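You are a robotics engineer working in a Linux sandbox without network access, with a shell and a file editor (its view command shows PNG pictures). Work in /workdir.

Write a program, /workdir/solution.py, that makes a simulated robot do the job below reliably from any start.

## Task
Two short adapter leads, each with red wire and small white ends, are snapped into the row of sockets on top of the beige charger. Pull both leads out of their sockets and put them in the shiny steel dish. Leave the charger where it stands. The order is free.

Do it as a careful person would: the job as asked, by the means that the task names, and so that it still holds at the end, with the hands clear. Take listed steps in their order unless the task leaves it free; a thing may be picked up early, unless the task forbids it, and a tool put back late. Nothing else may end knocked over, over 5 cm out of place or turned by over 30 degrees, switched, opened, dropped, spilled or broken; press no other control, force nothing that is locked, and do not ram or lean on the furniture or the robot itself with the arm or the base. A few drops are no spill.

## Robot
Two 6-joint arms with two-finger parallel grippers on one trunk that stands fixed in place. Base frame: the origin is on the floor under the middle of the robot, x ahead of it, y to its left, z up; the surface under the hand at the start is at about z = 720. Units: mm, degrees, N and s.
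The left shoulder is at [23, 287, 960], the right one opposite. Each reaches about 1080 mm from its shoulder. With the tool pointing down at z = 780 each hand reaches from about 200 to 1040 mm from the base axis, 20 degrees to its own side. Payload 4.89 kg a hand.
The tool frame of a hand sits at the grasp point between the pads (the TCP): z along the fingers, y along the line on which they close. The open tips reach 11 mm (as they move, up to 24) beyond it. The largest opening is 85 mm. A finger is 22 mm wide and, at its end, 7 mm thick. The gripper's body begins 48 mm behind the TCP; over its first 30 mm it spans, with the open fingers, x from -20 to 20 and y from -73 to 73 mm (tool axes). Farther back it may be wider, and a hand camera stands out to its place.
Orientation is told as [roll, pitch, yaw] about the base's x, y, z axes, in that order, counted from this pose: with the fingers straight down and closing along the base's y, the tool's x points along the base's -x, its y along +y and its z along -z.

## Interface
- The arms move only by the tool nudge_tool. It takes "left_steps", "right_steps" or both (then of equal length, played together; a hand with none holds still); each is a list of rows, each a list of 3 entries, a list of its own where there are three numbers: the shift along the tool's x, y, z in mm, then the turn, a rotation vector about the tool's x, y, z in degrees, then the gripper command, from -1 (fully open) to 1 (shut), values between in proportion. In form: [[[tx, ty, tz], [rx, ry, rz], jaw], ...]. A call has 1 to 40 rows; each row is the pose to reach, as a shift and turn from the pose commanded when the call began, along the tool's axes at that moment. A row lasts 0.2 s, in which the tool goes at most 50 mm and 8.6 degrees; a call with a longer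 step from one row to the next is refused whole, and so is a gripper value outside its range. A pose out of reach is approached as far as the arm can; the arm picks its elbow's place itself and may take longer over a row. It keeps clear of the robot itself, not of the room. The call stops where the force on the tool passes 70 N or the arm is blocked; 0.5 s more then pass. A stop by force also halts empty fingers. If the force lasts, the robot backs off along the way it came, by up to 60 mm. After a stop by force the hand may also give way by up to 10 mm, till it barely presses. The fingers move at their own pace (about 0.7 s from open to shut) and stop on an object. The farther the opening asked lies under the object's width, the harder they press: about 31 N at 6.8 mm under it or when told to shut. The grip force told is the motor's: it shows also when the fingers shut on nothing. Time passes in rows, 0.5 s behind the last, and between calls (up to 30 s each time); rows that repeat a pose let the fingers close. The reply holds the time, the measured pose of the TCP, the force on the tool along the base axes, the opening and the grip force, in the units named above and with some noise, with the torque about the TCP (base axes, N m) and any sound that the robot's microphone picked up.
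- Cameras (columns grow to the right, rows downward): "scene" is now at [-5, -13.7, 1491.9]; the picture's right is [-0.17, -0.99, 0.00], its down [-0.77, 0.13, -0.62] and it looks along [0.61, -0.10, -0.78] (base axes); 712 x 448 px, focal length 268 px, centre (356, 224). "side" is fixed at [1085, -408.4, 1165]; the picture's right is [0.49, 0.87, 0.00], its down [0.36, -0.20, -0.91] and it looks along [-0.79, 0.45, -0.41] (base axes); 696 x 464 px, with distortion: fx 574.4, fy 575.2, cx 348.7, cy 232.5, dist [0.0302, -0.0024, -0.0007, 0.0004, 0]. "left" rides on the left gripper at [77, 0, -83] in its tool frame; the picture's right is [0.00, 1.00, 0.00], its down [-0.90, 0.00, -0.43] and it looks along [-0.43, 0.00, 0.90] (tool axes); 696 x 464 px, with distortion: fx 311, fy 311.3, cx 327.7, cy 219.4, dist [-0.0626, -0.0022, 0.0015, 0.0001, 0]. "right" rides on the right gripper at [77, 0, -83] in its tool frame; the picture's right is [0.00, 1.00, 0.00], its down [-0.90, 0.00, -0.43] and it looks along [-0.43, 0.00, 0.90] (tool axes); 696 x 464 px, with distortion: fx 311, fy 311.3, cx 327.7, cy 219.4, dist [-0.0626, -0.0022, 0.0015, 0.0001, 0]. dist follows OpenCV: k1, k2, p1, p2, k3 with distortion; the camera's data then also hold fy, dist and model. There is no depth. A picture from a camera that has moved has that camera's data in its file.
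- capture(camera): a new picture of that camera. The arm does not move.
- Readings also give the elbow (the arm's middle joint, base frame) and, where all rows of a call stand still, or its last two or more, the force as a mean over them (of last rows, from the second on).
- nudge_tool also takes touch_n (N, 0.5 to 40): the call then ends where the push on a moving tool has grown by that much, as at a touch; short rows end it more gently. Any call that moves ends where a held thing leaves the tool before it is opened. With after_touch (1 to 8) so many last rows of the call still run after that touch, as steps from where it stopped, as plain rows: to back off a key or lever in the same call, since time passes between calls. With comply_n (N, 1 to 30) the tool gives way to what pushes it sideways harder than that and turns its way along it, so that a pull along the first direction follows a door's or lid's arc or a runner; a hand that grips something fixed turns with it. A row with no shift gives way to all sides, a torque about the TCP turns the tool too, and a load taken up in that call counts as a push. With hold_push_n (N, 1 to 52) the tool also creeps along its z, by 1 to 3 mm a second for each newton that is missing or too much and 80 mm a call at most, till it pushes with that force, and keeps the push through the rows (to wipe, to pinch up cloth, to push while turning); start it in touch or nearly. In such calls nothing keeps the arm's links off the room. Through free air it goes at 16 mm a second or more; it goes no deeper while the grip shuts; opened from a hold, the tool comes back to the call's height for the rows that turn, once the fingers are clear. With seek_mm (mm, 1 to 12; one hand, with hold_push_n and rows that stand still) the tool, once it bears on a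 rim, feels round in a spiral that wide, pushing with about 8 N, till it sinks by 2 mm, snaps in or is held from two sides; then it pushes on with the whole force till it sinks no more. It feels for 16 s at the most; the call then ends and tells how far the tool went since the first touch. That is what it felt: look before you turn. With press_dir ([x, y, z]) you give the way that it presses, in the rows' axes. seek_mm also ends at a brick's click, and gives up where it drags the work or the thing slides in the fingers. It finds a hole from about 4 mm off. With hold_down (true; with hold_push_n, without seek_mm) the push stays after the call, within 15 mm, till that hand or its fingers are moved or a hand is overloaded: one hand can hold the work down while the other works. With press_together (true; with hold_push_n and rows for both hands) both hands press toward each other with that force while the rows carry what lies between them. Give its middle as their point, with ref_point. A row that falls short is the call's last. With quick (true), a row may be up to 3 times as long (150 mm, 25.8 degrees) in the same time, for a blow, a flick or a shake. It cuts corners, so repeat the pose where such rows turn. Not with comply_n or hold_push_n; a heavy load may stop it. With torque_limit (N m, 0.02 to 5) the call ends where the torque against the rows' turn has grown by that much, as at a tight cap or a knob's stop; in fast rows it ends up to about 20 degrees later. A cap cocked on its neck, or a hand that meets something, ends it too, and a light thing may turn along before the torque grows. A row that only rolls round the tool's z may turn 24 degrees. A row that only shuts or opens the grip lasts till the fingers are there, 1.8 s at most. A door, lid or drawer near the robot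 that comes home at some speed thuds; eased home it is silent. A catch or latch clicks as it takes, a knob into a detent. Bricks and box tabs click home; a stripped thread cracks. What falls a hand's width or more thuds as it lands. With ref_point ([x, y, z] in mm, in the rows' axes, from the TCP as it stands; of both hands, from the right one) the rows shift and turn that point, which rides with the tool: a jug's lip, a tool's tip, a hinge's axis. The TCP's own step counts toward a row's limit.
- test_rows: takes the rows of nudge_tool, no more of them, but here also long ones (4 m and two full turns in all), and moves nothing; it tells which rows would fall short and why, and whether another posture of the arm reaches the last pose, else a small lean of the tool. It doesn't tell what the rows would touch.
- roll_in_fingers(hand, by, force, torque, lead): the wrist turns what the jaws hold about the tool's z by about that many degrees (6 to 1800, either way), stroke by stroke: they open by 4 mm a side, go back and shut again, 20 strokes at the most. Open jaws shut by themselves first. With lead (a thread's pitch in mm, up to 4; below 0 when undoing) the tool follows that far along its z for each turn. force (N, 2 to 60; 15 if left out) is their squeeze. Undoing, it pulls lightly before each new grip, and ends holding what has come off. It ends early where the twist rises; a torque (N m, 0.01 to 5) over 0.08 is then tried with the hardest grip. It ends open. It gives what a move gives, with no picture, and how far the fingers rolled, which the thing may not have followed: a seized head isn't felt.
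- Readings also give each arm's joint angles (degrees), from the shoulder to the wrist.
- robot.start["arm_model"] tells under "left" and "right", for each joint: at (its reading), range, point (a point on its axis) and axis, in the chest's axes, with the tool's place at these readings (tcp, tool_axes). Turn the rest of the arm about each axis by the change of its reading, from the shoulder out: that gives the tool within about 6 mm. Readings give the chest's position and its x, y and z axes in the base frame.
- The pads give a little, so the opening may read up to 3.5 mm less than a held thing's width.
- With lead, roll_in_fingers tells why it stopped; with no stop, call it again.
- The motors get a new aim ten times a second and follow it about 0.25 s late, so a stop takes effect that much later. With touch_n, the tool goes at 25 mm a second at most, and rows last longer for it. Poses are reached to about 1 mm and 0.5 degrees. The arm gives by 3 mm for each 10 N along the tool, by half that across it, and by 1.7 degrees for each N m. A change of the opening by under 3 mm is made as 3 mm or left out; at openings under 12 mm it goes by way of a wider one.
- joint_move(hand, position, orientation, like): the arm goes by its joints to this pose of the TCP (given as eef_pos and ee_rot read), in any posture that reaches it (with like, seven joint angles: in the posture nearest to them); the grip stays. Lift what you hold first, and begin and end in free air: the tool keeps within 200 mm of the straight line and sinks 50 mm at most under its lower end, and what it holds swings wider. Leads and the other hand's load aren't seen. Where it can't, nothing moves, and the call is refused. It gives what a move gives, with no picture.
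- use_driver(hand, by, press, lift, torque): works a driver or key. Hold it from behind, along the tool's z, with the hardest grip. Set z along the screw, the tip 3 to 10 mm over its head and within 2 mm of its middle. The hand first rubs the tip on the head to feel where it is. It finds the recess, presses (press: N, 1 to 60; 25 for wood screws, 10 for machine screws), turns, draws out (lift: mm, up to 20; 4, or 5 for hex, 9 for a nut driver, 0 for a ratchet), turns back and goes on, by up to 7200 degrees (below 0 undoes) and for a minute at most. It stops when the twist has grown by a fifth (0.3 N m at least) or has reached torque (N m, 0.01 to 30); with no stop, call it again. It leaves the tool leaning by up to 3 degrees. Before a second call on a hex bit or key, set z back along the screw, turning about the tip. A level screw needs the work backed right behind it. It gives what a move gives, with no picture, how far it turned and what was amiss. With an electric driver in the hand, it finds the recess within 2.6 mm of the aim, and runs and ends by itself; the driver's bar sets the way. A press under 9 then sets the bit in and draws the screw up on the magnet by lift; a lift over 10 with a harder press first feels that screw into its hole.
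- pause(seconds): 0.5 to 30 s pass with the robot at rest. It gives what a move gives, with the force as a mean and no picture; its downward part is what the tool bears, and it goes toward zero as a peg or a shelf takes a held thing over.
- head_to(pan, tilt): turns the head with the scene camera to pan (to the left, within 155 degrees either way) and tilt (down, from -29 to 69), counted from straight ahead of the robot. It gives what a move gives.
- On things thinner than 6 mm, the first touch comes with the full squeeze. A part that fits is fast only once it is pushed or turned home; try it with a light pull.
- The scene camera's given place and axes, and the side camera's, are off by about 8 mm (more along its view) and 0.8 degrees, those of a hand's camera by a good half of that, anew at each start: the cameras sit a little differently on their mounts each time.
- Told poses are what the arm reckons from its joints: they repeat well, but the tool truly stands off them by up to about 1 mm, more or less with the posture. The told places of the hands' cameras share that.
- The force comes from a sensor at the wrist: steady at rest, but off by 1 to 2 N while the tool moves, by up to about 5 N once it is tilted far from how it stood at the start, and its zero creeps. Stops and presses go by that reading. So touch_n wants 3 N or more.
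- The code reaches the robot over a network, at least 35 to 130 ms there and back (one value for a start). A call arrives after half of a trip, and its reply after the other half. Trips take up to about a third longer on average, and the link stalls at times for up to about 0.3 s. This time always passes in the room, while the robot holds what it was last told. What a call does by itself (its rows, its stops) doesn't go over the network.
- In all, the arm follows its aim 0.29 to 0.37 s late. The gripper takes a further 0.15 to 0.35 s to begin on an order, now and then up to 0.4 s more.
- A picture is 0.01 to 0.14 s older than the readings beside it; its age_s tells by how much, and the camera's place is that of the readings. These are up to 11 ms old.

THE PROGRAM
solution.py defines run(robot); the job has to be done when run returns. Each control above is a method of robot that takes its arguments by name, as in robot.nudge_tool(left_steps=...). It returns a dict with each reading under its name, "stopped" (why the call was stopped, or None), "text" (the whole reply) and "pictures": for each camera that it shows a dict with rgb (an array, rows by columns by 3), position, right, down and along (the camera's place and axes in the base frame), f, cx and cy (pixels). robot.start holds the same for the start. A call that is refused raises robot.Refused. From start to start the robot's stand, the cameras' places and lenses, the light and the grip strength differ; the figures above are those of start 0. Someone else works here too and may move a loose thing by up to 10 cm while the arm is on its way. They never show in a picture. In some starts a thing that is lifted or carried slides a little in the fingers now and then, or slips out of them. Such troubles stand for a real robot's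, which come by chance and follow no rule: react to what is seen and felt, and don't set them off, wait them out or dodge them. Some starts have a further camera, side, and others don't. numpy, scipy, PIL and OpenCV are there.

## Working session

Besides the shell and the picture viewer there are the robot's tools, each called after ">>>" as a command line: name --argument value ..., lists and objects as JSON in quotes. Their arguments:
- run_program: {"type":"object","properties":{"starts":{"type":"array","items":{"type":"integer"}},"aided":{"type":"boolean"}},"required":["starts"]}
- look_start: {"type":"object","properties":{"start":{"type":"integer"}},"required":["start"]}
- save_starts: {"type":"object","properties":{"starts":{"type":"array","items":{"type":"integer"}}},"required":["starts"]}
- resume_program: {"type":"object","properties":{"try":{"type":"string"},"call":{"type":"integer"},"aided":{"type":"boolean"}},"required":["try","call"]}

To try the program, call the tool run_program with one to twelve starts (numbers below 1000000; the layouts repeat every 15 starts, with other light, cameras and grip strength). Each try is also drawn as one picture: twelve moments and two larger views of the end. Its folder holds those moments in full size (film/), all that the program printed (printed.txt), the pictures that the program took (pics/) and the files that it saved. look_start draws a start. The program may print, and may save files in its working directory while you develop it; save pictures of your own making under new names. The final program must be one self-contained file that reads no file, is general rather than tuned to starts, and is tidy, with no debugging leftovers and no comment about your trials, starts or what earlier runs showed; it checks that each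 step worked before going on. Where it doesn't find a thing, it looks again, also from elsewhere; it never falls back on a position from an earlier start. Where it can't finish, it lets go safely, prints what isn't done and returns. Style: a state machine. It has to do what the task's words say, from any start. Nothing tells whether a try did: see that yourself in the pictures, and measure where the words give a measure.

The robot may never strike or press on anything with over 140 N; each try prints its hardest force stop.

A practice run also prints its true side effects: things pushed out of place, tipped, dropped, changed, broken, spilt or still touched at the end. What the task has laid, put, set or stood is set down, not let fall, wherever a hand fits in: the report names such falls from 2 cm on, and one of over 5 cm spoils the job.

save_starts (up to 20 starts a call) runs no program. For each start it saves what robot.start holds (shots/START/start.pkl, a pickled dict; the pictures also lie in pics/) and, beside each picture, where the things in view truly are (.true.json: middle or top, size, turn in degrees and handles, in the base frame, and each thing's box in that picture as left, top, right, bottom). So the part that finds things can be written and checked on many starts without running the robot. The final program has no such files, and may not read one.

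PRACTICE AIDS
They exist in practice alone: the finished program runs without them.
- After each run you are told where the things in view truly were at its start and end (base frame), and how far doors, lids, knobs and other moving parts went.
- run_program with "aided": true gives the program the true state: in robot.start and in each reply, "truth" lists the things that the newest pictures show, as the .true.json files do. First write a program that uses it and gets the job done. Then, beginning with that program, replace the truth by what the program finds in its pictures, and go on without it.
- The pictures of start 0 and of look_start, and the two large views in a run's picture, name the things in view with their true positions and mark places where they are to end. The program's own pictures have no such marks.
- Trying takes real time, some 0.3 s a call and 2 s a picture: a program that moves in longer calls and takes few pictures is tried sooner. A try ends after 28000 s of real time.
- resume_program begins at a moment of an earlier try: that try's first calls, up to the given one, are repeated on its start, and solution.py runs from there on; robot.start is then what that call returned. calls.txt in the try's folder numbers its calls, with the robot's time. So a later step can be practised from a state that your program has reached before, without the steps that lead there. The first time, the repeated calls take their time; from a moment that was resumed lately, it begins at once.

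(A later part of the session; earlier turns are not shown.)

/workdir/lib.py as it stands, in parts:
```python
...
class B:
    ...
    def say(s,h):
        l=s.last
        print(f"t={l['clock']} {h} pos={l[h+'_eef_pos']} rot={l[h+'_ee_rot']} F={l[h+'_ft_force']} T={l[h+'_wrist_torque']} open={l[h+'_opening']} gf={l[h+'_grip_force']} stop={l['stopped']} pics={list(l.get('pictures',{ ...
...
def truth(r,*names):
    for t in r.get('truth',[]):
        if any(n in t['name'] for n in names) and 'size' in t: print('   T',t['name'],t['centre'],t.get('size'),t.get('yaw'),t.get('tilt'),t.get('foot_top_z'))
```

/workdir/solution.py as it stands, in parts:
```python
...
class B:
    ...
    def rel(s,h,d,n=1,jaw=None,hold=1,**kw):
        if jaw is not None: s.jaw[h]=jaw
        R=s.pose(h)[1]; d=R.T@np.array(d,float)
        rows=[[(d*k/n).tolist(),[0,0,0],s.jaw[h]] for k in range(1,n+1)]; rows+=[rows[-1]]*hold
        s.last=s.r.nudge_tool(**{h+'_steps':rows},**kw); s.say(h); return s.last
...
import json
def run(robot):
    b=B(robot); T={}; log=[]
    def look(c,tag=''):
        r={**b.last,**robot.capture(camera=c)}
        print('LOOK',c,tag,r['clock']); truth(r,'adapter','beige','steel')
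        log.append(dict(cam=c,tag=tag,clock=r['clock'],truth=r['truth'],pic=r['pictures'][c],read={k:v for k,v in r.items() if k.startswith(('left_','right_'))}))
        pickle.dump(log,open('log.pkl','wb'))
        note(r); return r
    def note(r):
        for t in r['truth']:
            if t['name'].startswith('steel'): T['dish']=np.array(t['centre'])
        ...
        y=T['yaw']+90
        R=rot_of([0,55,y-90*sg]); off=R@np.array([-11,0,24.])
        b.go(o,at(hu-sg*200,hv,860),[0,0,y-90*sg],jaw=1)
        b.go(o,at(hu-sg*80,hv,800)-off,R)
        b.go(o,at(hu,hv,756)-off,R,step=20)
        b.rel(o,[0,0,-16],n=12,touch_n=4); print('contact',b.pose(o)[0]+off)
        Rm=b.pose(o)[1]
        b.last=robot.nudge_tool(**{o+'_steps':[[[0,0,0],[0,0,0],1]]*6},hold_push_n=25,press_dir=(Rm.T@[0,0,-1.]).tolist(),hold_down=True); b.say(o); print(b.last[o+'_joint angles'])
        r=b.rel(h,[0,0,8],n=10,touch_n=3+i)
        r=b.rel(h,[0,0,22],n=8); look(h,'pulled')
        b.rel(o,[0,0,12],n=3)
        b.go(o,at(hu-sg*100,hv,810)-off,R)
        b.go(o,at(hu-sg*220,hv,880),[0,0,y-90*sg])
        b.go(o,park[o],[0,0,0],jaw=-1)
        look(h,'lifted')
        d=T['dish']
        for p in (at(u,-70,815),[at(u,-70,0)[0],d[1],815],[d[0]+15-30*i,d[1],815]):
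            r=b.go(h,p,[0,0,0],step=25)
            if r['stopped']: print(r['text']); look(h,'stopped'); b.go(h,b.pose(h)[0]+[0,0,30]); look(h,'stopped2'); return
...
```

View /workdir/v/a.png

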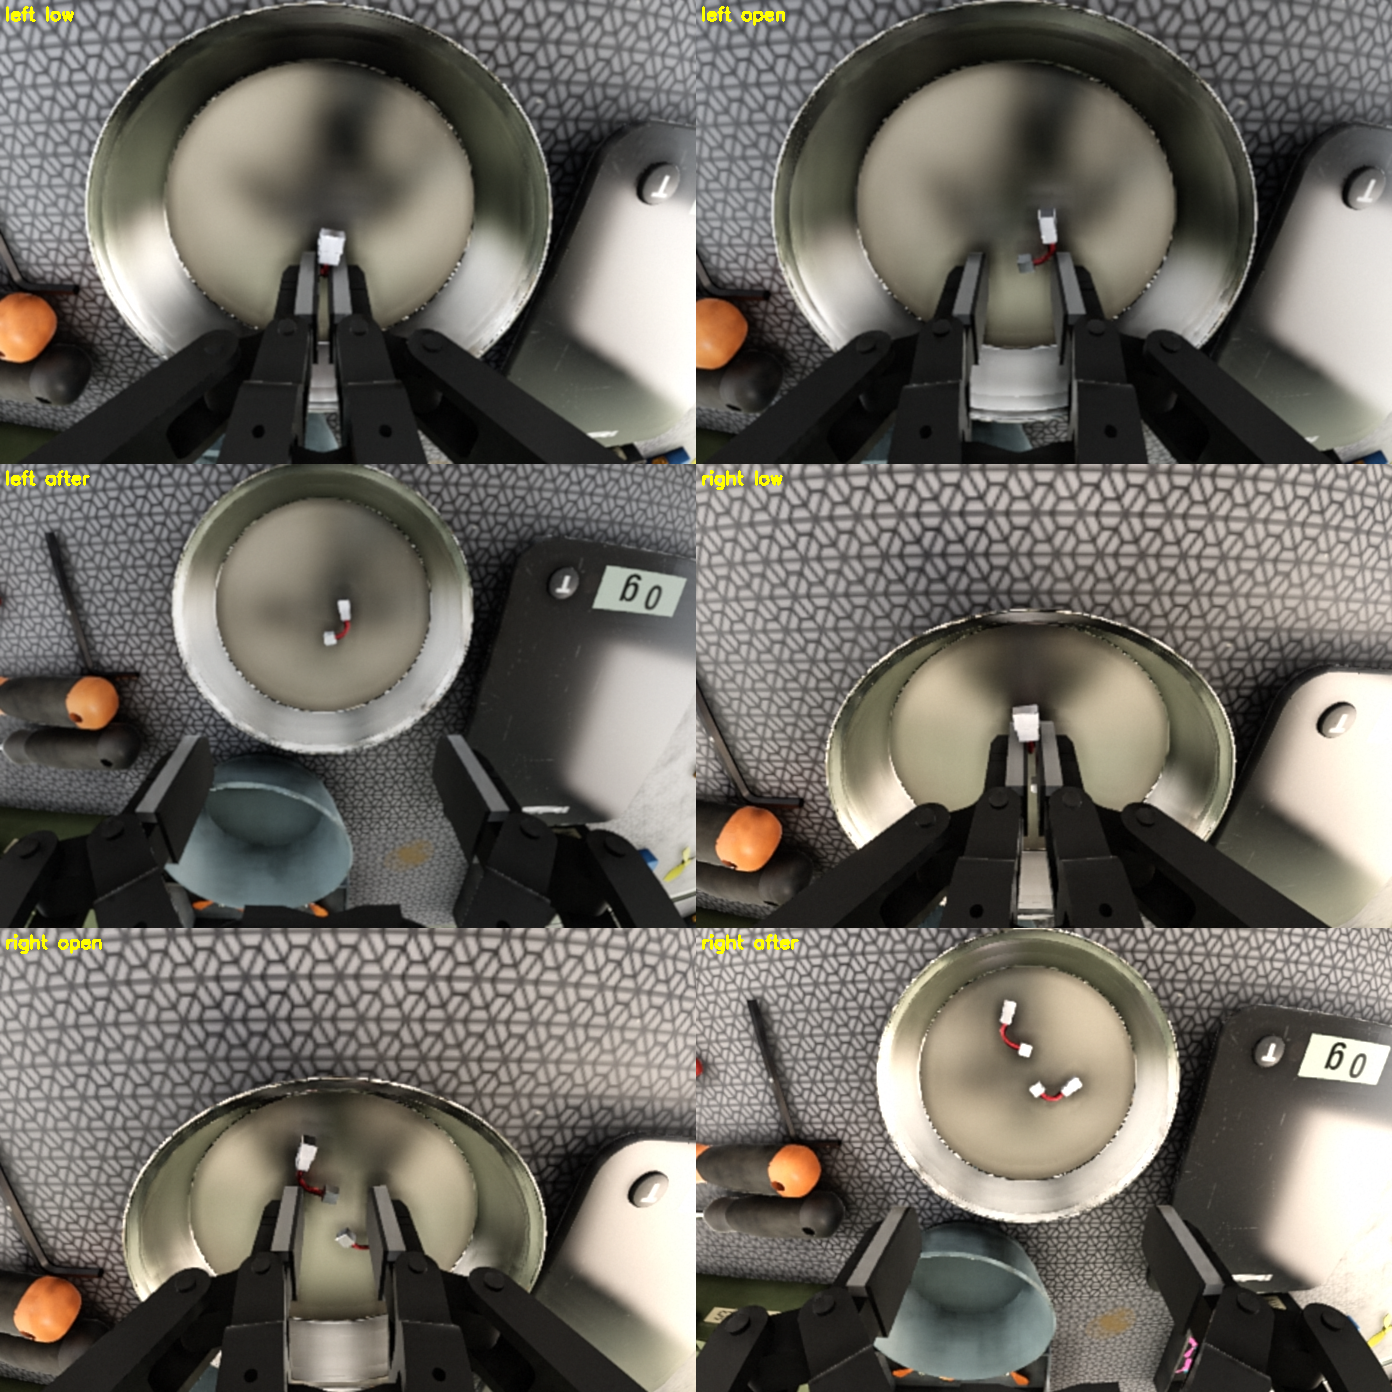

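```bash
cd /workdir; python3 - <<'E'
s=open('solution.py').read()
s=s.replace("def run(robot):\n","def run(robot):\n    import sys; sys.stdout=open('out.txt','w',buffering=1)\n")
s=s.replace("touch_n=3+i","touch_n=5+2*i")
s=s.replace("        b.rel(o,[0,0,12],n=3)","        b.rel(o,[0,0,25],n=4)")
open('solution.py','w').write(s)
E
```

```text
(no output)
```

>>> run_program --starts '[2,3,4,5,6,7,8,9]' --aided true

```text
start 2: the program ran to its end; ended at 156 s after 95 calls; force stops 0; side effects: none; picture: runs/008_start2/film.png
truly, at the start (base frame, mm): red adapter lead middle [446.0, 89.0, 758.0], turned -90.0 degrees; steel parts dish middle [605.0, -185.0, 741.0], turned -90.0 degrees; red adapter lead middle [446.0, 147.0, 756.0], turned -90.0 degrees; green flight battery middle [601.0, 312.0, 733.0], turned -2.0 degrees; orange flight battery middle [601.0, 248.0, 733.0], turned 1.0 degrees; blue flight battery middle [601.0, 378.0, 733.0], turned 3.0 degrees; purple flight battery middle [601.0, 182.0, 733.0], turned -4.0 degrees; green battery lead middle [674.0, 316.0, 728.0]; orange battery lead middle [681.0, 256.0, 728.0]; hex key middle [600.0, -330.0, 722.0], turned 0.0 degrees; grey wash bowl middle [763.0, -235.0, 747.0], turned -90.0 degrees; blue battery lead middle [673.0, 388.0, 728.0]; purple battery lead middle [681.0, 183.0, 728.0]; green battery plug middle [737.0, 308.0, 724.0], turned -105.0 degrees; battery box catch middle [777.0, -465.0, 799.0], turned to 0.0 degrees (shut 0.0, open 90.0); cross screwdriver middle [655.0, -430.0, 735.0], turned -92.0 degrees
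truly, at the end (base frame, mm): red adapter lead middle [572.0, -192.0, 737.0], turned -164.0 degrees; steel parts dish middle [605.0, -185.0, 741.0], turned -90.0 degrees; red adapter lead middle [605.0, -177.0, 737.0], turned -22.0 degrees; pliers middle [567.0, -482.0, 728.0], turned -85.0 degrees; sponge middle [585.0, 500.0, 736.0]; blue flight battery middle [601.0, 378.0, 733.0], turned 3.0 degrees; green flight battery middle [601.0, 312.0, 733.0], turned -2.0 degrees; mug middle [585.0, 610.0, 767.0], turned 30.0 degrees; cross screwdriver middle [655.0, -430.0, 735.0], turned -92.0 degrees; orange flight battery middle [601.0, 248.0, 733.0], turned 1.0 degrees; blue battery lead middle [673.0, 388.0, 728.0]; hex key middle [600.0, -330.0, 722.0], turned 0.0 degrees; green battery lead middle [674.0, 316.0, 728.0]; nut driver middle [700.0, -435.0, 735.0], turned -87.0 degrees; power supply plug middle [712.0, 441.0, 724.0], turned -164.0 degrees; purple flight battery middle [601.0, 182.0, 733.0], turned -4.0 degrees
truly, parts that move: battery box catch turns from 0 (shut) to 90 (open) degrees: 0 at the start, 0 to 0 on the way, 0 at the end; six-port charger power inlet slides from 0 (shut) to 0 (open) mm: -0 at the start, -0 to -0 on the way, -0 at the end; kitchen scale tare button slides from 0 (shut) to 2 (open) mm: -0 at the start, -0 to -0 on the way, -0 at the end; six-port charger port three slides from 0 (shut) to 0 (open) mm: -0 at the start, -0 to -0 on the way, -0 at the end; six-port charger store key slides from 0 (shut) to 2 (open) mm: -0 at the start, -0 to -0 on the way, -0 at the end; six-port charger port two slides from 0 (shut) to 0 (open) mm: -0 at the start, -0 to -0 on the way, -0 at the end; six-port charger port five slides from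 0 (shut) to 0 (open) mm: -0 at the start, -0 to -0 on the way, -0 at the end; six-port charger charge key slides from 0 (shut) to 2 (open) mm: -0 at the start, -0 to -0 on the way, -0 at the end

start 3: the program ran to its end; ended at 58 s after 36 calls; force stops 0; side effects: none; picture: runs/008_start3/film.png
truly, at the start (base frame, mm): red adapter lead middle [396.0, 39.0, 758.0], turned -90.0 degrees; steel parts dish middle [555.0, -235.0, 741.0], turned -90.0 degrees; red adapter lead middle [396.0, 97.0, 756.0], turned -90.0 degrees; grey wash bowl middle [713.0, -285.0, 747.0], turned -90.0 degrees; orange flight battery middle [551.0, 198.0, 733.0], turned 1.0 degrees; purple flight battery middle [551.0, 132.0, 733.0], turned -4.0 degrees; kitchen scale tare button middle [531.0, -101.0, 739.0], slid to -0.0 (shut 0.0, open 2.0); green flight battery middle [551.0, 262.0, 733.0], turned -2.0 degrees; six-port charger charge key middle [435.0, 92.0, 746.0], slid to -0.0 (shut 0.0, open 2.0); six-port charger store key middle [435.0, 72.0, 746.0], slid to -0.0 (shut 0.0, open 2.0); hex key middle [550.0, -380.0, 722.0], turned 0.0 degrees; orange battery lead middle [631.0, 206.0, 728.0]; purple battery lead middle [631.0, 133.0, 728.0]; six-port charger port two middle [405.0, 77.0, 746.0], slid to -0.0 (shut 0.0, open 0.0); green battery lead middle [624.0, 266.0, 728.0]; kitchen scale middle [620.0, -50.0, 729.0], turned -93.0 degrees
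truly, at the end (base frame, mm): red adapter lead middle [396.0, 39.0, 758.0], turned -90.0 degrees; steel parts dish middle [555.0, -235.0, 741.0], turned -90.0 degrees; red adapter lead middle [252.0, -51.0, 724.0], turned 117.0 degrees; six-port charger port six middle [405.0, 5.0, 746.0], slid to -0.0 (shut 0.0, open 0.0); six-port charger power inlet middle [420.0, -7.0, 732.0], slid to -0.0 (shut 0.0, open 0.0); six-port charger port five middle [405.0, 23.0, 746.0], slid to -0.0 (shut 0.0, open 0.0); kitchen scale tare button middle [531.0, -101.0, 739.0], slid to -0.0 (shut 0.0, open 2.0); pliers middle [517.0, -532.0, 728.0], turned -85.0 degrees; six-port charger port three middle [405.0, 59.0, 746.0], slid to -0.0 (shut 0.0, open 0.0); beige six-port charger middle [420.0, 50.0, 733.0], turned -90.0 degrees; six-port charger port two middle [405.0, 77.0, 746.0], slid to -0.0 (shut 0.0, open 0.0); six-port charger store key middle [435.0, 72.0, 746.0], slid to -0.0 (shut 0.0, open 2.0); cross screwdriver middle [605.0, -480.0, 735.0], turned -92.0 degrees; six-port charger port one middle [405.0, 95.0, 746.0], slid to -0.0 (shut 0.0, open 0.0); six-port charger charge key middle [435.0, 92.0, 746.0], slid to -0.0 (shut 0.0, open 2.0); hex key middle [550.0, -380.0, 722.0], turned 0.0 degrees
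truly, parts that move: kitchen scale tare button slides from 0 (shut) to 2 (open) mm: -0 at the start, -0 to -0 on the way, -0 at the end; six-port charger charge key slides from 0 (shut) to 2 (open) mm: -0 at the start, -0 to -0 on the way, -0 at the end; six-port charger store key slides from 0 (shut) to 2 (open) mm: -0 at the start, -0 to -0 on the way, -0 at the end; six-port charger port two slides from 0 (shut) to 0 (open) mm: -0 at the start, -0 to -0 on the way, -0 at the end; battery box catch turns from 0 (shut) to 90 (open) degrees: 0 at the start, 0 to 0 on the way, 0 at the end; six-port charger port three slides from 0 (shut) to 0 (open) mm: -0 at the start, -0 to -0 on the way, -0 at the end; six-port charger port five slides from 0 (shut) to 0 (open) mm: -0 at the start, -0 to -0 on the way, -0 at the end; six-port charger port six slides from 0 (shut) to 0 (open) mm: -0 at the start, -0 to -0 on the way, -0 at the end

start 4: the program ran to its end; ended at 151 s after 95 calls; force stops 0; side effects: none; picture: runs/008_start4/film.png
truly, at the start (base frame, mm): red adapter lead middle [446.0, 139.0, 758.0], turned -90.0 degrees; steel parts dish middle [605.0, -135.0, 741.0], turned -90.0 degrees; red adapter lead middle [446.0, 197.0, 756.0], turned -90.0 degrees; green flight battery middle [601.0, 362.0, 733.0], turned -2.0 degrees; blue flight battery middle [601.0, 428.0, 733.0], turned 3.0 degrees; orange flight battery middle [601.0, 298.0, 733.0], turned 1.0 degrees; green battery lead middle [674.0, 366.0, 728.0]; blue battery lead middle [673.0, 438.0, 728.0]; orange battery lead middle [681.0, 306.0, 728.0]; purple flight battery middle [601.0, 232.0, 733.0], turned -4.0 degrees; sponge middle [585.0, 550.0, 736.0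]; grey wash bowl middle [763.0, -185.0, 747.0], turned -90.0 degrees; green battery plug middle [737.0, 358.0, 724.0], turned -105.0 degrees; blue battery plug middle [737.0, 436.0, 724.0], turned -100.0 degrees; purple battery lead middle [681.0, 233.0, 728.0]; power supply plug middle [713.0, 491.0, 724.0], turned -164.0 degrees
truly, at the end (base frame, mm): red adapter lead middle [567.0, -162.0, 738.0], turned -131.0 degrees; steel parts dish middle [605.0, -135.0, 741.0], turned -90.0 degrees; red adapter lead middle [604.0, -129.0, 737.0], turned -19.0 degrees; blue flight battery middle [601.0, 428.0, 733.0], turned 3.0 degrees; green flight battery middle [601.0, 362.0, 733.0], turned -2.0 degrees; pliers middle [567.0, -432.0, 728.0], turned -85.0 degrees; sponge middle [585.0, 550.0, 736.0]; orange flight battery middle [601.0, 298.0, 733.0], turned 1.0 degrees; blue battery lead middle [673.0, 438.0, 728.0]; mug middle [585.0, 660.0, 767.0], turned 30.0 degrees; green battery lead middle [674.0, 366.0, 728.0]; purple flight battery middle [601.0, 232.0, 733.0], turned -4.0 degrees; cross screwdriver middle [655.0, -380.0, 735.0], turned -92.0 degrees; orange battery lead middle [681.0, 306.0, 728.0]; beige six-port charger middle [470.0, 150.0, 733.0], turned -90.0 degrees; blue lens cloth middle [558.0, -852.0, 881.0], its own corners [[457.0, -772.0, 882.0], [476.0, -948.0, 881.0], [653.0, -930.0, 882.0], [634.0, -754.0, 881.0]], 100% lying open
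truly, parts that move: six-port charger port three slides from 0 (shut) to 0 (open) mm: -0 at the start, -0 to -0 on the way, -0 at the end; six-port charger store key slides from 0 (shut) to 2 (open) mm: -0 at the start, -0 to -0 on the way, -0 at the end; six-port charger port two slides from 0 (shut) to 0 (open) mm: -0 at the start, -0 to -0 on the way, -0 at the end; six-port charger port five slides from 0 (shut) to 0 (open) mm: -0 at the start, -0 to -0 on the way, -0 at the end; six-port charger port six slides from 0 (shut) to 0 (open) mm: -0 at the start, -0 to -0 on the way, -0 at the end; six-port charger power inlet slides from 0 (shut) to 0 (open) mm: -0 at the start, -0 to -0 on the way, -0 at the end; kitchen scale tare button slides from 0 (shut) to 2 (open) mm: -0 at the start, -0 to -0 on the way, -0 at the end; six-port charger port four slides from 0 (shut) to 0 (open) mm: -0 at the start, -0 to -0 on the way, -0 at the end

start 5: the program ran to its end; ended at 150 s after 95 calls; force stops 0; side effects: red adapter lead was let fall 4 cm into its place; picture: runs/008_start5/film.png
truly, at the start (base frame, mm): red adapter lead middle [446.0, 89.0, 758.0], turned -90.0 degrees; steel parts dish middle [605.0, -185.0, 741.0], turned -90.0 degrees; red adapter lead middle [446.0, 147.0, 756.0], turned -90.0 degrees; orange flight battery middle [601.0, 248.0, 733.0], turned 1.0 degrees; grey wash bowl middle [763.0, -235.0, 747.0], turned -90.0 degrees; green flight battery middle [601.0, 312.0, 733.0], turned -2.0 degrees; purple flight battery middle [601.0, 182.0, 733.0], turned -4.0 degrees; kitchen scale tare button middle [581.0, -51.0, 739.0], slid to -0.0 (shut 0.0, open 2.0); six-port charger charge key middle [485.0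, 142.0, 746.0], slid to -0.0 (shut 0.0, open 2.0); six-port charger store key middle [485.0, 122.0, 746.0], slid to -0.0 (shut 0.0, open 2.0); blue flight battery middle [601.0, 378.0, 733.0], turned 3.0 degrees; six-port charger port two middle [455.0, 127.0, 746.0], slid to -0.0 (shut 0.0, open 0.0); six-port charger port three middle [455.0, 109.0, 746.0], slid to -0.0 (shut 0.0, open 0.0); orange battery lead middle [681.0, 256.0, 728.0]; kitchen scale middle [670.0, 0.0, 729.0], turned -93.0 degrees; hex key middle [600.0, -330.0, 722.0], turned 0.0 degrees
truly, at the end (base frame, mm): red adapter lead middle [403.0, 111.0, 723.0], turned -26.0 degrees; steel parts dish middle [605.0, -185.0, 741.0], turned -90.0 degrees; red adapter lead middle [603.0, -169.0, 737.0], turned -47.0 degrees; pliers middle [567.0, -482.0, 728.0], turned -85.0 degrees; sponge middle [585.0, 500.0, 736.0]; blue flight battery middle [601.0, 378.0, 733.0], turned 3.0 degrees; green flight battery middle [601.0, 312.0, 733.0], turned -2.0 degrees; mug middle [585.0, 610.0, 767.0], turned 30.0 degrees; orange flight battery middle [601.0, 248.0, 733.0], turned 1.0 degrees; cross screwdriver middle [655.0, -430.0, 735.0], turned -92.0 degrees; blue battery lead middle [673.0, 388.0, 728.0]; hex key middle [600.0, -330.0, 722.0], turned 0.0 degrees; green battery lead middle [674.0, 316.0, 728.0]; nut driver middle [700.0, -435.0, 735.0], turned -87.0 degrees; power supply plug middle [712.0, 441.0, 724.0], turned -164.0 degrees; six-port charger charge key middle [485.0, 141.0, 746.0], slid to -0.0 (shut 0.0, open 2.0)
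truly, parts that move: kitchen scale tare button slides from 0 (shut) to 2 (open) mm: -0 at the start, -0 to -0 on the way, -0 at the end; six-port charger charge key slides from 0 (shut) to 2 (open) mm: -0 at the start, -0 to -0 on the way, -0 at the end; six-port charger store key slides from 0 (shut) to 2 (open) mm: -0 at the start, -0 to -0 on the way, -0 at the end; six-port charger port two slides from 0 (shut) to 0 (open) mm: -0 at the start, -0 to -0 on the way, -0 at the end; six-port charger port three slides from 0 (shut) to 0 (open) mm: -0 at the start, -0 to -0 on the way, -0 at the end; six-port charger port five slides from 0 (shut) to 0 (open) mm: -0 at the start, -0 to -0 on the way, -0 at the end; six-port charger port six slides from 0 (shut) to 0 (open) mm: -0 at the start, -0 to -0 on the way, -0 at the end; six-port charger power inlet slides from 0 (shut) to 0 (open) mm: -0 at the start, -0 to -0 on the way, -0 at the end

start 6: the program ran to its end; ended at 155 s after 95 calls; force stops 0; side effects: none; picture: runs/008_start6/film.png
truly, at the start (base frame, mm): red adapter lead middle [396.0, 39.0, 758.0], turned -90.0 degrees; steel parts dish middle [555.0, -235.0, 741.0], turned -90.0 degrees; red adapter lead middle [396.0, 97.0, 756.0], turned -90.0 degrees; purple flight battery middle [551.0, 132.0, 733.0], turned -4.0 degrees; orange flight battery middle [551.0, 198.0, 733.0], turned 1.0 degrees; six-port charger charge key middle [435.0, 92.0, 746.0], slid to -0.0 (shut 0.0, open 2.0); six-port charger store key middle [435.0, 72.0, 746.0], slid to -0.0 (shut 0.0, open 2.0); green flight battery middle [551.0, 262.0, 733.0], turned -2.0 degrees; purple battery lead middle [631.0, 133.0, 728.0]; orange battery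 lead middle [631.0, 206.0, 728.0]; battery box catch middle [727.0, -515.0, 799.0], turned to 0.0 degrees (shut 0.0, open 90.0); six-port charger port two middle [405.0, 77.0, 746.0], slid to -0.0 (shut 0.0, open 0.0); six-port charger port three middle [405.0, 59.0, 746.0], slid to -0.0 (shut 0.0, open 0.0); green battery lead middle [624.0, 266.0, 728.0]; grey wash bowl middle [713.0, -285.0, 747.0], turned -90.0 degrees; beige six-port charger middle [420.0, 50.0, 733.0], turned -90.0 degrees
truly, at the end (base frame, mm): red adapter lead middle [519.0, -238.0, 737.0], turned -166.0 degrees; steel parts dish middle [555.0, -235.0, 741.0], turned -90.0 degrees; red adapter lead middle [554.0, -228.0, 737.0], turned -22.0 degrees; pliers middle [517.0, -532.0, 728.0], turned -85.0 degrees; sponge middle [535.0, 450.0, 736.0]; mug middle [535.0, 560.0, 767.0], turned 30.0 degrees; blue flight battery middle [551.0, 328.0, 733.0], turned 3.0 degrees; cross screwdriver middle [605.0, -480.0, 735.0], turned -92.0 degrees; hex key middle [550.0, -380.0, 722.0], turned 0.0 degrees; green flight battery middle [551.0, 262.0, 733.0], turned -2.0 degrees; blue battery lead middle [623.0, 338.0, 728.0]; nut driver middle [650.0, -485.0, 735.0], turned -87.0 degrees; power supply plug middle [662.0, 391.0, 724.0], turned -164.0 degrees; battery box catch middle [727.0, -515.0, 799.0], turned to 0.0 degrees (shut 0.0, open 90.0); green battery lead middle [624.0, 266.0, 728.0]; orange flight battery middle [551.0, 198.0, 733.0], turned 1.0 degrees
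truly, parts that move: six-port charger charge key slides from 0 (shut) to 2 (open) mm: -0 at the start, -0 to -0 on the way, -0 at the end; six-port charger store key slides from 0 (shut) to 2 (open) mm: -0 at the start, -0 to -0 on the way, -0 at the end; battery box catch turns from 0 (shut) to 90 (open) degrees: 0 at the start, 0 to 0 on the way, 0 at the end; six-port charger port two slides from 0 (shut) to 0 (open) mm: -0 at the start, -0 to -0 on the way, -0 at the end; six-port charger port three slides from 0 (shut) to 0 (open) mm: -0 at the start, -0 to -0 on the way, -0 at the end; six-port charger port five slides from 0 (shut) to 0 (open) mm: -0 at the start, -0 to -0 on the way, -0 at the end; six-port charger port six slides from 0 (shut) to 0 (open) mm: -0 at the start, -0 to -0 on the way, -0 at the end; six-port charger power inlet slides from 0 (shut) to 0 (open) mm: -0 at the start, -0 to -0 on the way, -0 at the end

start 7: the program ran to its end; ended at 153 s after 95 calls; force stops 0; side effects: none; picture: runs/008_start7/film.png
truly, at the start (base frame, mm): red adapter lead middle [446.0, 139.0, 758.0], turned -90.0 degrees; steel parts dish middle [605.0, -135.0, 741.0], turned -90.0 degrees; red adapter lead middle [446.0, 197.0, 756.0], turned -90.0 degrees; green battery lead middle [674.0, 366.0, 728.0]; green flight battery middle [601.0, 362.0, 733.0], turned -2.0 degrees; blue battery lead middle [673.0, 438.0, 728.0]; blue flight battery middle [601.0, 428.0, 733.0], turned 3.0 degrees; orange battery lead middle [681.0, 306.0, 728.0]; green battery plug middle [737.0, 358.0, 724.0], turned -105.0 degrees; orange flight battery middle [601.0, 298.0, 733.0], turned 1.0 degrees; blue battery plug middle [737.0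, 436.0, 724.0], turned -100.0 degrees; orange battery plug middle [744.0, 301.0, 724.0], turned -102.0 degrees; power supply plug middle [713.0, 491.0, 724.0], turned -164.0 degrees; purple battery lead middle [681.0, 233.0, 728.0]; purple flight battery middle [601.0, 232.0, 733.0], turned -4.0 degrees; hex key middle [600.0, -280.0, 722.0], turned 0.0 degrees
truly, at the end (base frame, mm): red adapter lead middle [572.0, -138.0, 737.0], turned -148.0 degrees; steel parts dish middle [605.0, -135.0, 741.0], turned -90.0 degrees; red adapter lead middle [605.0, -132.0, 738.0], turned -92.0 degrees; blue flight battery middle [601.0, 428.0, 733.0], turned 3.0 degrees; green flight battery middle [601.0, 362.0, 733.0], turned -2.0 degrees; pliers middle [567.0, -432.0, 728.0], turned -85.0 degrees; sponge middle [585.0, 550.0, 736.0]; orange flight battery middle [601.0, 298.0, 733.0], turned 1.0 degrees; blue battery lead middle [673.0, 438.0, 728.0]; mug middle [585.0, 660.0, 767.0], turned 30.0 degrees; green battery lead middle [674.0, 366.0, 728.0]; purple flight battery middle [601.0, 232.0, 733.0], turned -4.0 degrees; cross screwdriver middle [655.0, -380.0, 735.0], turned -92.0 degrees; orange battery lead middle [681.0, 306.0, 728.0]; beige six-port charger middle [470.0, 151.0, 733.0], turned -90.0 degrees; blue lens cloth middle [558.0, -852.0, 881.0], its own corners [[457.0, -772.0, 882.0], [476.0, -948.0, 881.0], [653.0, -930.0, 882.0], [634.0, -754.0, 881.0]], 100% lying open
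truly, parts that move: six-port charger port three slides from 0 (shut) to 0 (open) mm: -0 at the start, -0 to -0 on the way, -0 at the end; six-port charger store key slides from 0 (shut) to 2 (open) mm: -0 at the start, -0 to -0 on the way, -0 at the end; six-port charger port five slides from 0 (shut) to 0 (open) mm: -0 at the start, -0 to -0 on the way, -0 at the end; six-port charger port two slides from 0 (shut) to 0 (open) mm: -0 at the start, -0 to -0 on the way, -0 at the end; six-port charger charge key slides from 0 (shut) to 2 (open) mm: -0 at the start, -0 to -0 on the way, -0 at the end; six-port charger port six slides from 0 (shut) to 0 (open) mm: -0 at the start, -0 to -0 on the way, -0 at the end; six-port charger power inlet slides from 0 (shut) to 0 (open) mm: -0 at the start, -0 to -0 on the way, -0 at the end; kitchen scale tare button slides from 0 (shut) to 2 (open) mm: -0 at the start, -0 to -0 on the way, -0 at the end

start 8: the program ran to its end; ended at 159 s after 95 calls; force stops 0; side effects: none; picture: runs/008_start8/film.png
truly, at the start (base frame, mm): red adapter lead middle [446.0, 89.0, 758.0], turned -90.0 degrees; steel parts dish middle [605.0, -185.0, 741.0], turned -90.0 degrees; red adapter lead middle [446.0, 147.0, 756.0], turned -90.0 degrees; kitchen scale tare button middle [581.0, -51.0, 739.0], slid to -0.0 (shut 0.0, open 2.0); hex key middle [600.0, -330.0, 722.0], turned 0.0 degrees; green flight battery middle [601.0, 312.0, 733.0], turned -2.0 degrees; green battery lead middle [674.0, 316.0, 728.0]; blue flight battery middle [601.0, 378.0, 733.0], turned 3.0 degrees; orange flight battery middle [601.0, 248.0, 733.0], turned 1.0 degrees; orange battery lead middle [681.0, 256.0, 728.0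]; blue battery lead middle [673.0, 388.0, 728.0]; green battery plug middle [737.0, 308.0, 724.0], turned -105.0 degrees; blue battery plug middle [737.0, 386.0, 724.0], turned -100.0 degrees; purple flight battery middle [601.0, 182.0, 733.0], turned -4.0 degrees; orange battery plug middle [744.0, 251.0, 724.0], turned -102.0 degrees; purple battery lead middle [681.0, 183.0, 728.0]
truly, at the end (base frame, mm): red adapter lead middle [572.0, -192.0, 737.0], turned -160.0 degrees; steel parts dish middle [605.0, -185.0, 741.0], turned -90.0 degrees; red adapter lead middle [569.0, -173.0, 738.0], turned 149.0 degrees; pliers middle [567.0, -482.0, 728.0], turned -85.0 degrees; sponge middle [585.0, 500.0, 736.0]; blue flight battery middle [601.0, 378.0, 733.0], turned 3.0 degrees; green flight battery middle [601.0, 312.0, 733.0], turned -2.0 degrees; mug middle [585.0, 610.0, 767.0], turned 30.0 degrees; orange flight battery middle [601.0, 248.0, 733.0], turned 1.0 degrees; cross screwdriver middle [655.0, -430.0, 735.0], turned -92.0 degrees; blue battery lead middle [673.0, 388.0, 728.0]; hex key middle [600.0, -330.0, 722.0], turned 0.0 degrees; green battery lead middle [674.0, 316.0, 728.0]; nut driver middle [700.0, -435.0, 735.0], turned -87.0 degrees; power supply plug middle [712.0, 441.0, 724.0], turned -164.0 degrees; six-port charger charge key middle [485.0, 142.0, 746.0], slid to -0.0 (shut 0.0, open 2.0)
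truly, parts that move: kitchen scale tare button slides from 0 (shut) to 2 (open) mm: -0 at the start, -0 to -0 on the way, -0 at the end; battery box catch turns from 0 (shut) to 90 (open) degrees: 0 at the start, 0 to 0 on the way, 0 at the end; six-port charger port three slides from 0 (shut) to 0 (open) mm: -0 at the start, -0 to -0 on the way, -0 at the end; six-port charger port two slides from 0 (shut) to 0 (open) mm: -0 at the start, -0 to -0 on the way, -0 at the end; six-port charger port five slides from 0 (shut) to 0 (open) mm: -0 at the start, -0 to -0 on the way, -0 at the end; six-port charger charge key slides from 0 (shut) to 2 (open) mm: -0 at the start, -0 to -0 on the way, -0 at the end; six-port charger port six slides from 0 (shut) to 0 (open) mm: -0 at the start, -0 to -0 on the way, -0 at the end; six-port charger power inlet slides from 0 (shut) to 0 (open) mm: -0 at the start, -0 to -0 on the way, -0 at the end

start 9: the program ran to its end; ended at 53 s after 34 calls; force stops 0; side effects: adapter lead was dropped, not set down; red adapter lead was let fall 6 cm into its place; picture: runs/008_start9/film.png
truly, at the start (base frame, mm): red adapter lead middle [446.0, 139.0, 758.0], turned -90.0 degrees; steel parts dish middle [605.0, -135.0, 741.0], turned -90.0 degrees; red adapter lead middle [446.0, 197.0, 756.0], turned -90.0 degrees; six-port charger charge key middle [485.0, 192.0, 746.0], slid to -0.0 (shut 0.0, open 2.0); purple flight battery middle [601.0, 232.0, 733.0], turned -4.0 degrees; orange flight battery middle [601.0, 298.0, 733.0], turned 1.0 degrees; six-port charger store key middle [485.0, 172.0, 746.0], slid to -0.0 (shut 0.0, open 2.0); six-port charger port two middle [455.0, 177.0, 746.0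], slid to -0.0 (shut 0.0, open 0.0); six-port charger port three middle [455.0, 159.0, 746.0], slid to -0.0 (shut 0.0, open 0.0); green flight battery middle [601.0, 363.0, 733.0], turned -2.0 degrees; beige six-port charger middle [470.0, 150.0, 733.0], turned -90.0 degrees; six-port charger port five middle [455.0, 123.0, 746.0], slid to -0.0 (shut 0.0, open 0.0); purple battery lead middle [681.0, 233.0, 728.0]; orange battery lead middle [681.0, 306.0, 728.0]; six-port charger port six middle [455.0, 105.0, 746.0], slid to -0.0 (shut 0.0, open 0.0); blue flight battery middle [601.0, 429.0, 733.0], turned 3.0 degrees
truly, at the end (base frame, mm): red adapter lead middle [446.0, 139.0, 758.0], turned -90.0 degrees; steel parts dish middle [605.0, -135.0, 741.0], turned -90.0 degrees; red adapter lead middle [423.0, 194.0, 723.0], turned -105.0 degrees; six-port charger port three middle [455.0, 159.0, 746.0], slid to -0.0 (shut 0.0, open 0.0); six-port charger charge key middle [485.0, 192.0, 746.0], slid to -0.0 (shut 0.0, open 2.0); six-port charger store key middle [485.0, 172.0, 746.0], slid to -0.0 (shut 0.0, open 2.0); six-port charger port five middle [455.0, 123.0, 746.0], slid to -0.0 (shut 0.0, open 0.0); beige six-port charger middle [470.0, 150.0, 733.0], turned -90.0 degrees; six-port charger port six middle [455.0, 105.0, 746.0], slid to -0.0 (shut 0.0, open 0.0); six-port charger power inlet middle [470.0, 93.0, 732.0], slid to -0.0 (shut 0.0, open 0.0); purple flight battery middle [601.0, 232.0, 733.0], turned -4.0 degrees; orange flight battery middle [601.0, 298.0, 733.0], turned 1.0 degrees; pliers middle [567.0, -432.0, 728.0], turned -85.0 degrees; green flight battery middle [601.0, 363.0, 733.0], turned -2.0 degrees; kitchen scale tare button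 middle [581.0, 0.0, 739.0], slid to -0.0 (shut 0.0, open 2.0); purple battery lead middle [681.0, 233.0, 728.0]
truly, parts that move: six-port charger charge key slides from 0 (shut) to 2 (open) mm: -0 at the start, -0 to -0 on the way, -0 at the end; six-port charger store key slides from 0 (shut) to 2 (open) mm: -0 at the start, -0 to -0 on the way, -0 at the end; six-port charger port two slides from 0 (shut) to 0 (open) mm: -0 at the start, -0 to -0 on the way, -0 at the end; six-port charger port three slides from 0 (shut) to 0 (open) mm: -0 at the start, -0 to -0 on the way, -0 at the end; six-port charger port five slides from 0 (shut) to 0 (open) mm: -0 at the start, -0 to -0 on the way, -0 at the end; six-port charger port six slides from 0 (shut) to 0 (open) mm: -0 at the start, -0 to -0 on the way, -0 at the end; six-port charger power inlet slides from 0 (shut) to 0 (open) mm: -0 at the start, -0 to -0 on the way, -0 at the end; kitchen scale tare button slides from 0 (shut) to 2 (open) mm: -0 at the start, -0 to -0 on the way, -0 at the end
```

```bash
cd /workdir; f(){ sed 's/ pics=.*\] \[/ [/; s/ T=\[[^]]*\]//; s/the force on the tool changed.*/TOUCH/; s/ rot=\[[^]]*\]//; s/ stop=None//' | grep -v "steel\|beige\|^left_\|^right_\|^chest\|^head\|joints allow" | cut -c1-330; }
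echo 3; cat runs/008_start3/out.txt | f | tail -n +42 | tail -32 | grep -v " right pos"; echo; echo 9;  cat runs/008_start9/out.txt | f | tail -24| grep -v " right pos"; echo; echo 5; cat runs/008_start5/out.txt | f | awk '/LOOK right grip/{p=1} p' | grep -v " left pos" | head -20
```

```text
3
   T red adapter lead [396.0, 39.0, 757.0] [9.0, 24.0, 19.0] -90.0 0 [748.0, 767.0]
   T red adapter lead [396.0, 97.0, 779.0] [9.0, 24.0, 16.0] -89.0 2 [770.0, 787.0]
LOOK left lifted 52.3
   T red adapter lead [396.0, 39.0, 758.0] [9.0, 24.0, 19.0] -90.0 0 [748.0, 767.0]
   T red adapter lead [396.0, 97.0, 779.0] [9.0, 24.0, 16.0] -89.0 2 [770.0, 787.0]
t=54.1 left pos=[349.7, 95.7, 815.2] F=[0.0, -0.3, 0.6] open=4.9 gf=36.5 []
LOOK left carry 54.1
   T red adapter lead [396.0, 39.0, 758.0] [9.0, 24.0, 19.0] -90.0 0 [748.0, 767.0]
   T red adapter lead [337.0, 98.0, 799.0] [9.0, 24.0, 16.0] -89.0 2 [791.0, 807.0]
t=57.0 left pos=[348.9, -153.3, 815.6] F=[0.1, 0.5, -0.2] open=0.0 gf=32.2 stop=stopped in row 11 (left hand): the held thing left the tool; the commanded pose is now the measured one []
clock: 57.0
stopped in row 11 (left hand): the held thing left the tool; the commanded pose is now the measured one
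LOOK left stopped 57.0
   T red adapter lead [396.0, 39.0, 758.0] [9.0, 24.0, 19.0] -90.0 0 [748.0, 767.0]
   T red adapter lead [252.0, -51.0, 724.0] [9.0, 24.0, 16.0] 117.0 33 [710.0, 737.0]
t=58.4 left pos=[348.6, -153.3, 845.5] F=[-1.0, 0.3, -0.4] open=0.0 gf=32.5 []
LOOK left stopped2 58.4
   T red adapter lead [396.0, 39.0, 758.0] [9.0, 24.0, 19.0] -90.0 0 [748.0, 767.0]
   T red adapter lead [252.0, -51.0, 724.0] [9.0, 24.0, 16.0] 117.0 33 [710.0, 737.0]

9
[26.4, 52.0, 0.0, 111.2, 197.2, 41.8, 131.6]
t=37.9 left pos=[458.9, 195.1, 773.3] F=[1.3, 0.0, 1.2] open=4.9 gf=31.7 stop=stopped in row 4 (left hand): TOUCH
t=40.4 left pos=[459.3, 195.0, 794.9] F=[-0.4, -0.2, -0.1] open=4.9 gf=31.7 []
LOOK left pulled 40.4
   T red adapter lead [446.0, 139.0, 757.0] [9.0, 24.0, 19.0] -90.0 0 [748.0, 767.0]
   T red adapter lead [446.0, 197.0, 779.0] [9.0, 24.0, 16.0] -90.0 1 [770.0, 787.0]
LOOK left lifted 50.1
   T red adapter lead [446.0, 139.0, 758.0] [9.0, 24.0, 19.0] -90.0 0 [748.0, 767.0]
   T red adapter lead [446.0, 197.0, 778.0] [9.0, 24.0, 16.0] -90.0 1 [770.0, 787.0]
t=51.5 left pos=[399.4, 195.8, 815.2] F=[0.1, -0.2, -0.3] open=0.0 gf=26.0 stop=stopped in row 4 (left hand): the held thing left the tool; the commanded pose is now the measured one []
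clock: 51.5
stopped in row 4 (left hand): the held thing left the tool; the commanded pose is now the measured one
LOOK left stopped 51.5
   T red adapter lead [446.0, 139.0, 758.0] [9.0, 24.0, 19.0] -90.0 0 [748.0, 767.0]
   T red adapter lead [423.0, 194.0, 723.0] [9.0, 24.0, 16.0] -82.0 89 [716.0, 730.0]
t=52.7 left pos=[399.5, 195.6, 845.4] F=[-0.1, -0.2, -0.2] open=0.0 gf=25.5 []
LOOK left stopped2 52.7
   T red adapter lead [446.0, 139.0, 758.0] [9.0, 24.0, 19.0] -90.0 0 [748.0, 767.0]
   T red adapter lead [423.0, 194.0, 723.0] [9.0, 24.0, 16.0] -105.0 84 [715.0, 730.0]

5
LOOK right grip 99.3
   T red adapter lead [446.0, 88.0, 758.0] [9.0, 24.0, 19.0] -89.0 0 [748.0, 767.0]
   T red adapter lead [604.0, -179.0, 737.0] [9.0, 24.0, 16.0] -19.0 84 [729.0, 744.0]
contact [467.23299501 127.15172505 745.92349304]
[-8.1, 34.4, 0.0, 137.9, 161.3, 34.6, 76.7]
t=114.8 right pos=[459.0, 89.6, 780.1] F=[-0.3, -0.4, -0.1] open=4.5 gf=26.0 ['heard: pop']
t=116.3 right pos=[459.1, 90.3, 793.2] F=[-0.2, -0.3, -0.1] open=0.0 gf=23.3 stop=stopped in row 5 (right hand): the held thing left the tool; the commanded pose is now the measured one []
LOOK right pulled 116.3
   T red adapter lead [403.0, 111.0, 723.0] [9.0, 24.0, 19.0] -26.0 86 [716.0, 729.0]
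   T red adapter lead [604.0, -179.0, 737.0] [9.0, 24.0, 16.0] -19.0 84 [729.0, 744.0]
LOOK right lifted 125.8
   T red adapter lead [403.0, 111.0, 723.0] [9.0, 24.0, 19.0] -26.0 86 [716.0, 729.0]
   T red adapter lead [604.0, -179.0, 737.0] [9.0, 24.0, 16.0] -19.0 84 [729.0, 744.0]
t=127.4 right pos=[399.8, 88.5, 814.4] F=[0.4, -0.2, 0.5] open=0.0 gf=22.9 []
LOOK right carry 127.4
   T red adapter lead [403.0, 111.0, 723.0] [9.0, 24.0, 19.0] -26.0 86 [716.0, 729.0]
   T red adapter lead [604.0, -179.0, 737.0] [9.0, 24.0, 16.0] -19.0 84 [729.0, 744.0]
t=130.7 right pos=[398.9, -184.7, 814.7] F=[-0.2, -0.1, 0.3] open=0.0 gf=23.6 []
LOOK right carry 130.7
   T red adapter lead [403.0, 111.0, 723.0] [9.0, 24.0, 19.0] -26.0 86 [716.0, 729.0]
```

```bash
cd /workdir; cp solution.py aided1.py; tail -8 runs/008_start9/calls.txt; cat lib.py > solution.py; cat >> solution.py <<'E'
def run(robot):
    import sys; sys.stdout=open('out.txt','w',buffering=1)
    b=B(robot); b.jaw['left']=1
    if 'left_eef_pos' not in b.last: b.last=robot.pause(seconds=0.5)
    b.say('left')
    for i in range(16):
        r=b.rel('left',[-5,0,1.7],n=1,hold=0)
        r=robot.capture(camera='left'); truth(r,'adapter')
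        if b.last['left_opening']<1: break
E
```

```text
27 43.9 s nudge_tool
28 46.4 s nudge_tool
29 50.1 s nudge_tool
30 50.2 s capture
31 51.5 s nudge_tool
32 51.6 s capture
33 52.7 s nudge_tool
34 52.8 s capture
```

>>> resume_program --try "008_start9" --call 29 --aided true

```text
start 9: the program ran to its end; ended at 54 s after 8 calls; force stops 0; side effects: adapter lead was dropped, not set down; red adapter lead was let fall 6 cm into its place; picture: runs/009_start9/film.png
truly, at the start (base frame, mm): red adapter lead middle [446.0, 139.0, 758.0], turned -90.0 degrees; steel parts dish middle [605.0, -135.0, 741.0], turned -90.0 degrees; red adapter lead middle [446.0, 197.0, 756.0], turned -90.0 degrees; six-port charger charge key middle [485.0, 192.0, 746.0], slid to -0.0 (shut 0.0, open 2.0); purple flight battery middle [601.0, 232.0, 733.0], turned -4.0 degrees; orange flight battery middle [601.0, 298.0, 733.0], turned 1.0 degrees; six-port charger store key middle [485.0, 172.0, 746.0], slid to -0.0 (shut 0.0, open 2.0); six-port charger port two middle [455.0, 177.0, 746.0], slid to -0.0 (shut 0.0, open 0.0); six-port charger port three middle [455.0, 159.0, 746.0], slid to -0.0 (shut 0.0, open 0.0); green flight battery middle [601.0, 363.0, 733.0], turned -2.0 degrees; beige six-port charger middle [470.0, 150.0, 733.0], turned -90.0 degrees; six-port charger port five middle [455.0, 123.0, 746.0], slid to -0.0 (shut 0.0, open 0.0); purple battery lead middle [681.0, 233.0, 728.0]; orange battery lead middle [681.0, 306.0, 728.0]; six-port charger port six middle [455.0, 105.0, 746.0], slid to -0.0 (shut 0.0, open 0.0); blue flight battery middle [601.0, 429.0, 733.0], turned 3.0 degrees
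truly, at the end (base frame, mm): red adapter lead middle [446.0, 139.0, 758.0], turned -90.0 degrees; steel parts dish middle [605.0, -135.0, 741.0], turned -90.0 degrees; red adapter lead middle [408.0, 134.0, 729.0], turned 52.0 degrees; six-port charger port two middle [455.0, 177.0, 746.0], slid to -0.0 (shut 0.0, open 0.0); six-port charger port three middle [455.0, 159.0, 746.0], slid to -0.0 (shut 0.0, open 0.0); six-port charger charge key middle [485.0, 192.0, 746.0], slid to -0.0 (shut 0.0, open 2.0); six-port charger store key middle [485.0, 172.0, 746.0], slid to -0.0 (shut 0.0, open 2.0); six-port charger port four middle [455.0, 141.0, 746.0], slid to -0.0 (shut 0.0, open 0.0); beige six-port charger middle [470.0, 150.0, 733.0], turned -90.0 degrees; six-port charger port five middle [455.0, 123.0, 746.0], slid to -0.0 (shut 0.0, open 0.0); six-port charger port six middle [455.0, 105.0, 746.0], slid to -0.0 (shut 0.0, open 0.0); six-port charger power inlet middle [470.0, 93.0, 732.0], slid to -0.0 (shut 0.0, open 0.0); purple flight battery middle [601.0, 232.0, 733.0], turned -4.0 degrees; orange flight battery middle [601.0, 298.0, 733.0], turned 1.0 degrees; green flight battery middle [601.0, 363.0, 733.0], turned -2.0 degrees; kitchen scale tare button middle [581.0, 0.0, 739.0], slid to -0.0 (shut 0.0, open 2.0)
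truly, parts that move: six-port charger charge key slides from 0 (shut) to 2 (open) mm: -0 at the start, -0 to -0 on the way, -0 at the end; six-port charger store key slides from 0 (shut) to 2 (open) mm: -0 at the start, -0 to -0 on the way, -0 at the end; six-port charger port two slides from 0 (shut) to 0 (open) mm: -0 at the start, -0 to -0 on the way, -0 at the end; six-port charger port three slides from 0 (shut) to 0 (open) mm: -0 at the start, -0 to -0 on the way, -0 at the end; six-port charger port five slides from 0 (shut) to 0 (open) mm: -0 at the start, -0 to -0 on the way, -0 at the end; six-port charger port six slides from 0 (shut) to 0 (open) mm: -0 at the start, -0 to -0 on the way, -0 at the end; six-port charger power inlet slides from 0 (shut) to 0 (open) mm: -0 at the start, -0 to -0 on the way, -0 at the end; kitchen scale tare button slides from 0 (shut) to 2 (open) mm: -0 at the start, -0 to -0 on the way, -0 at the end
```

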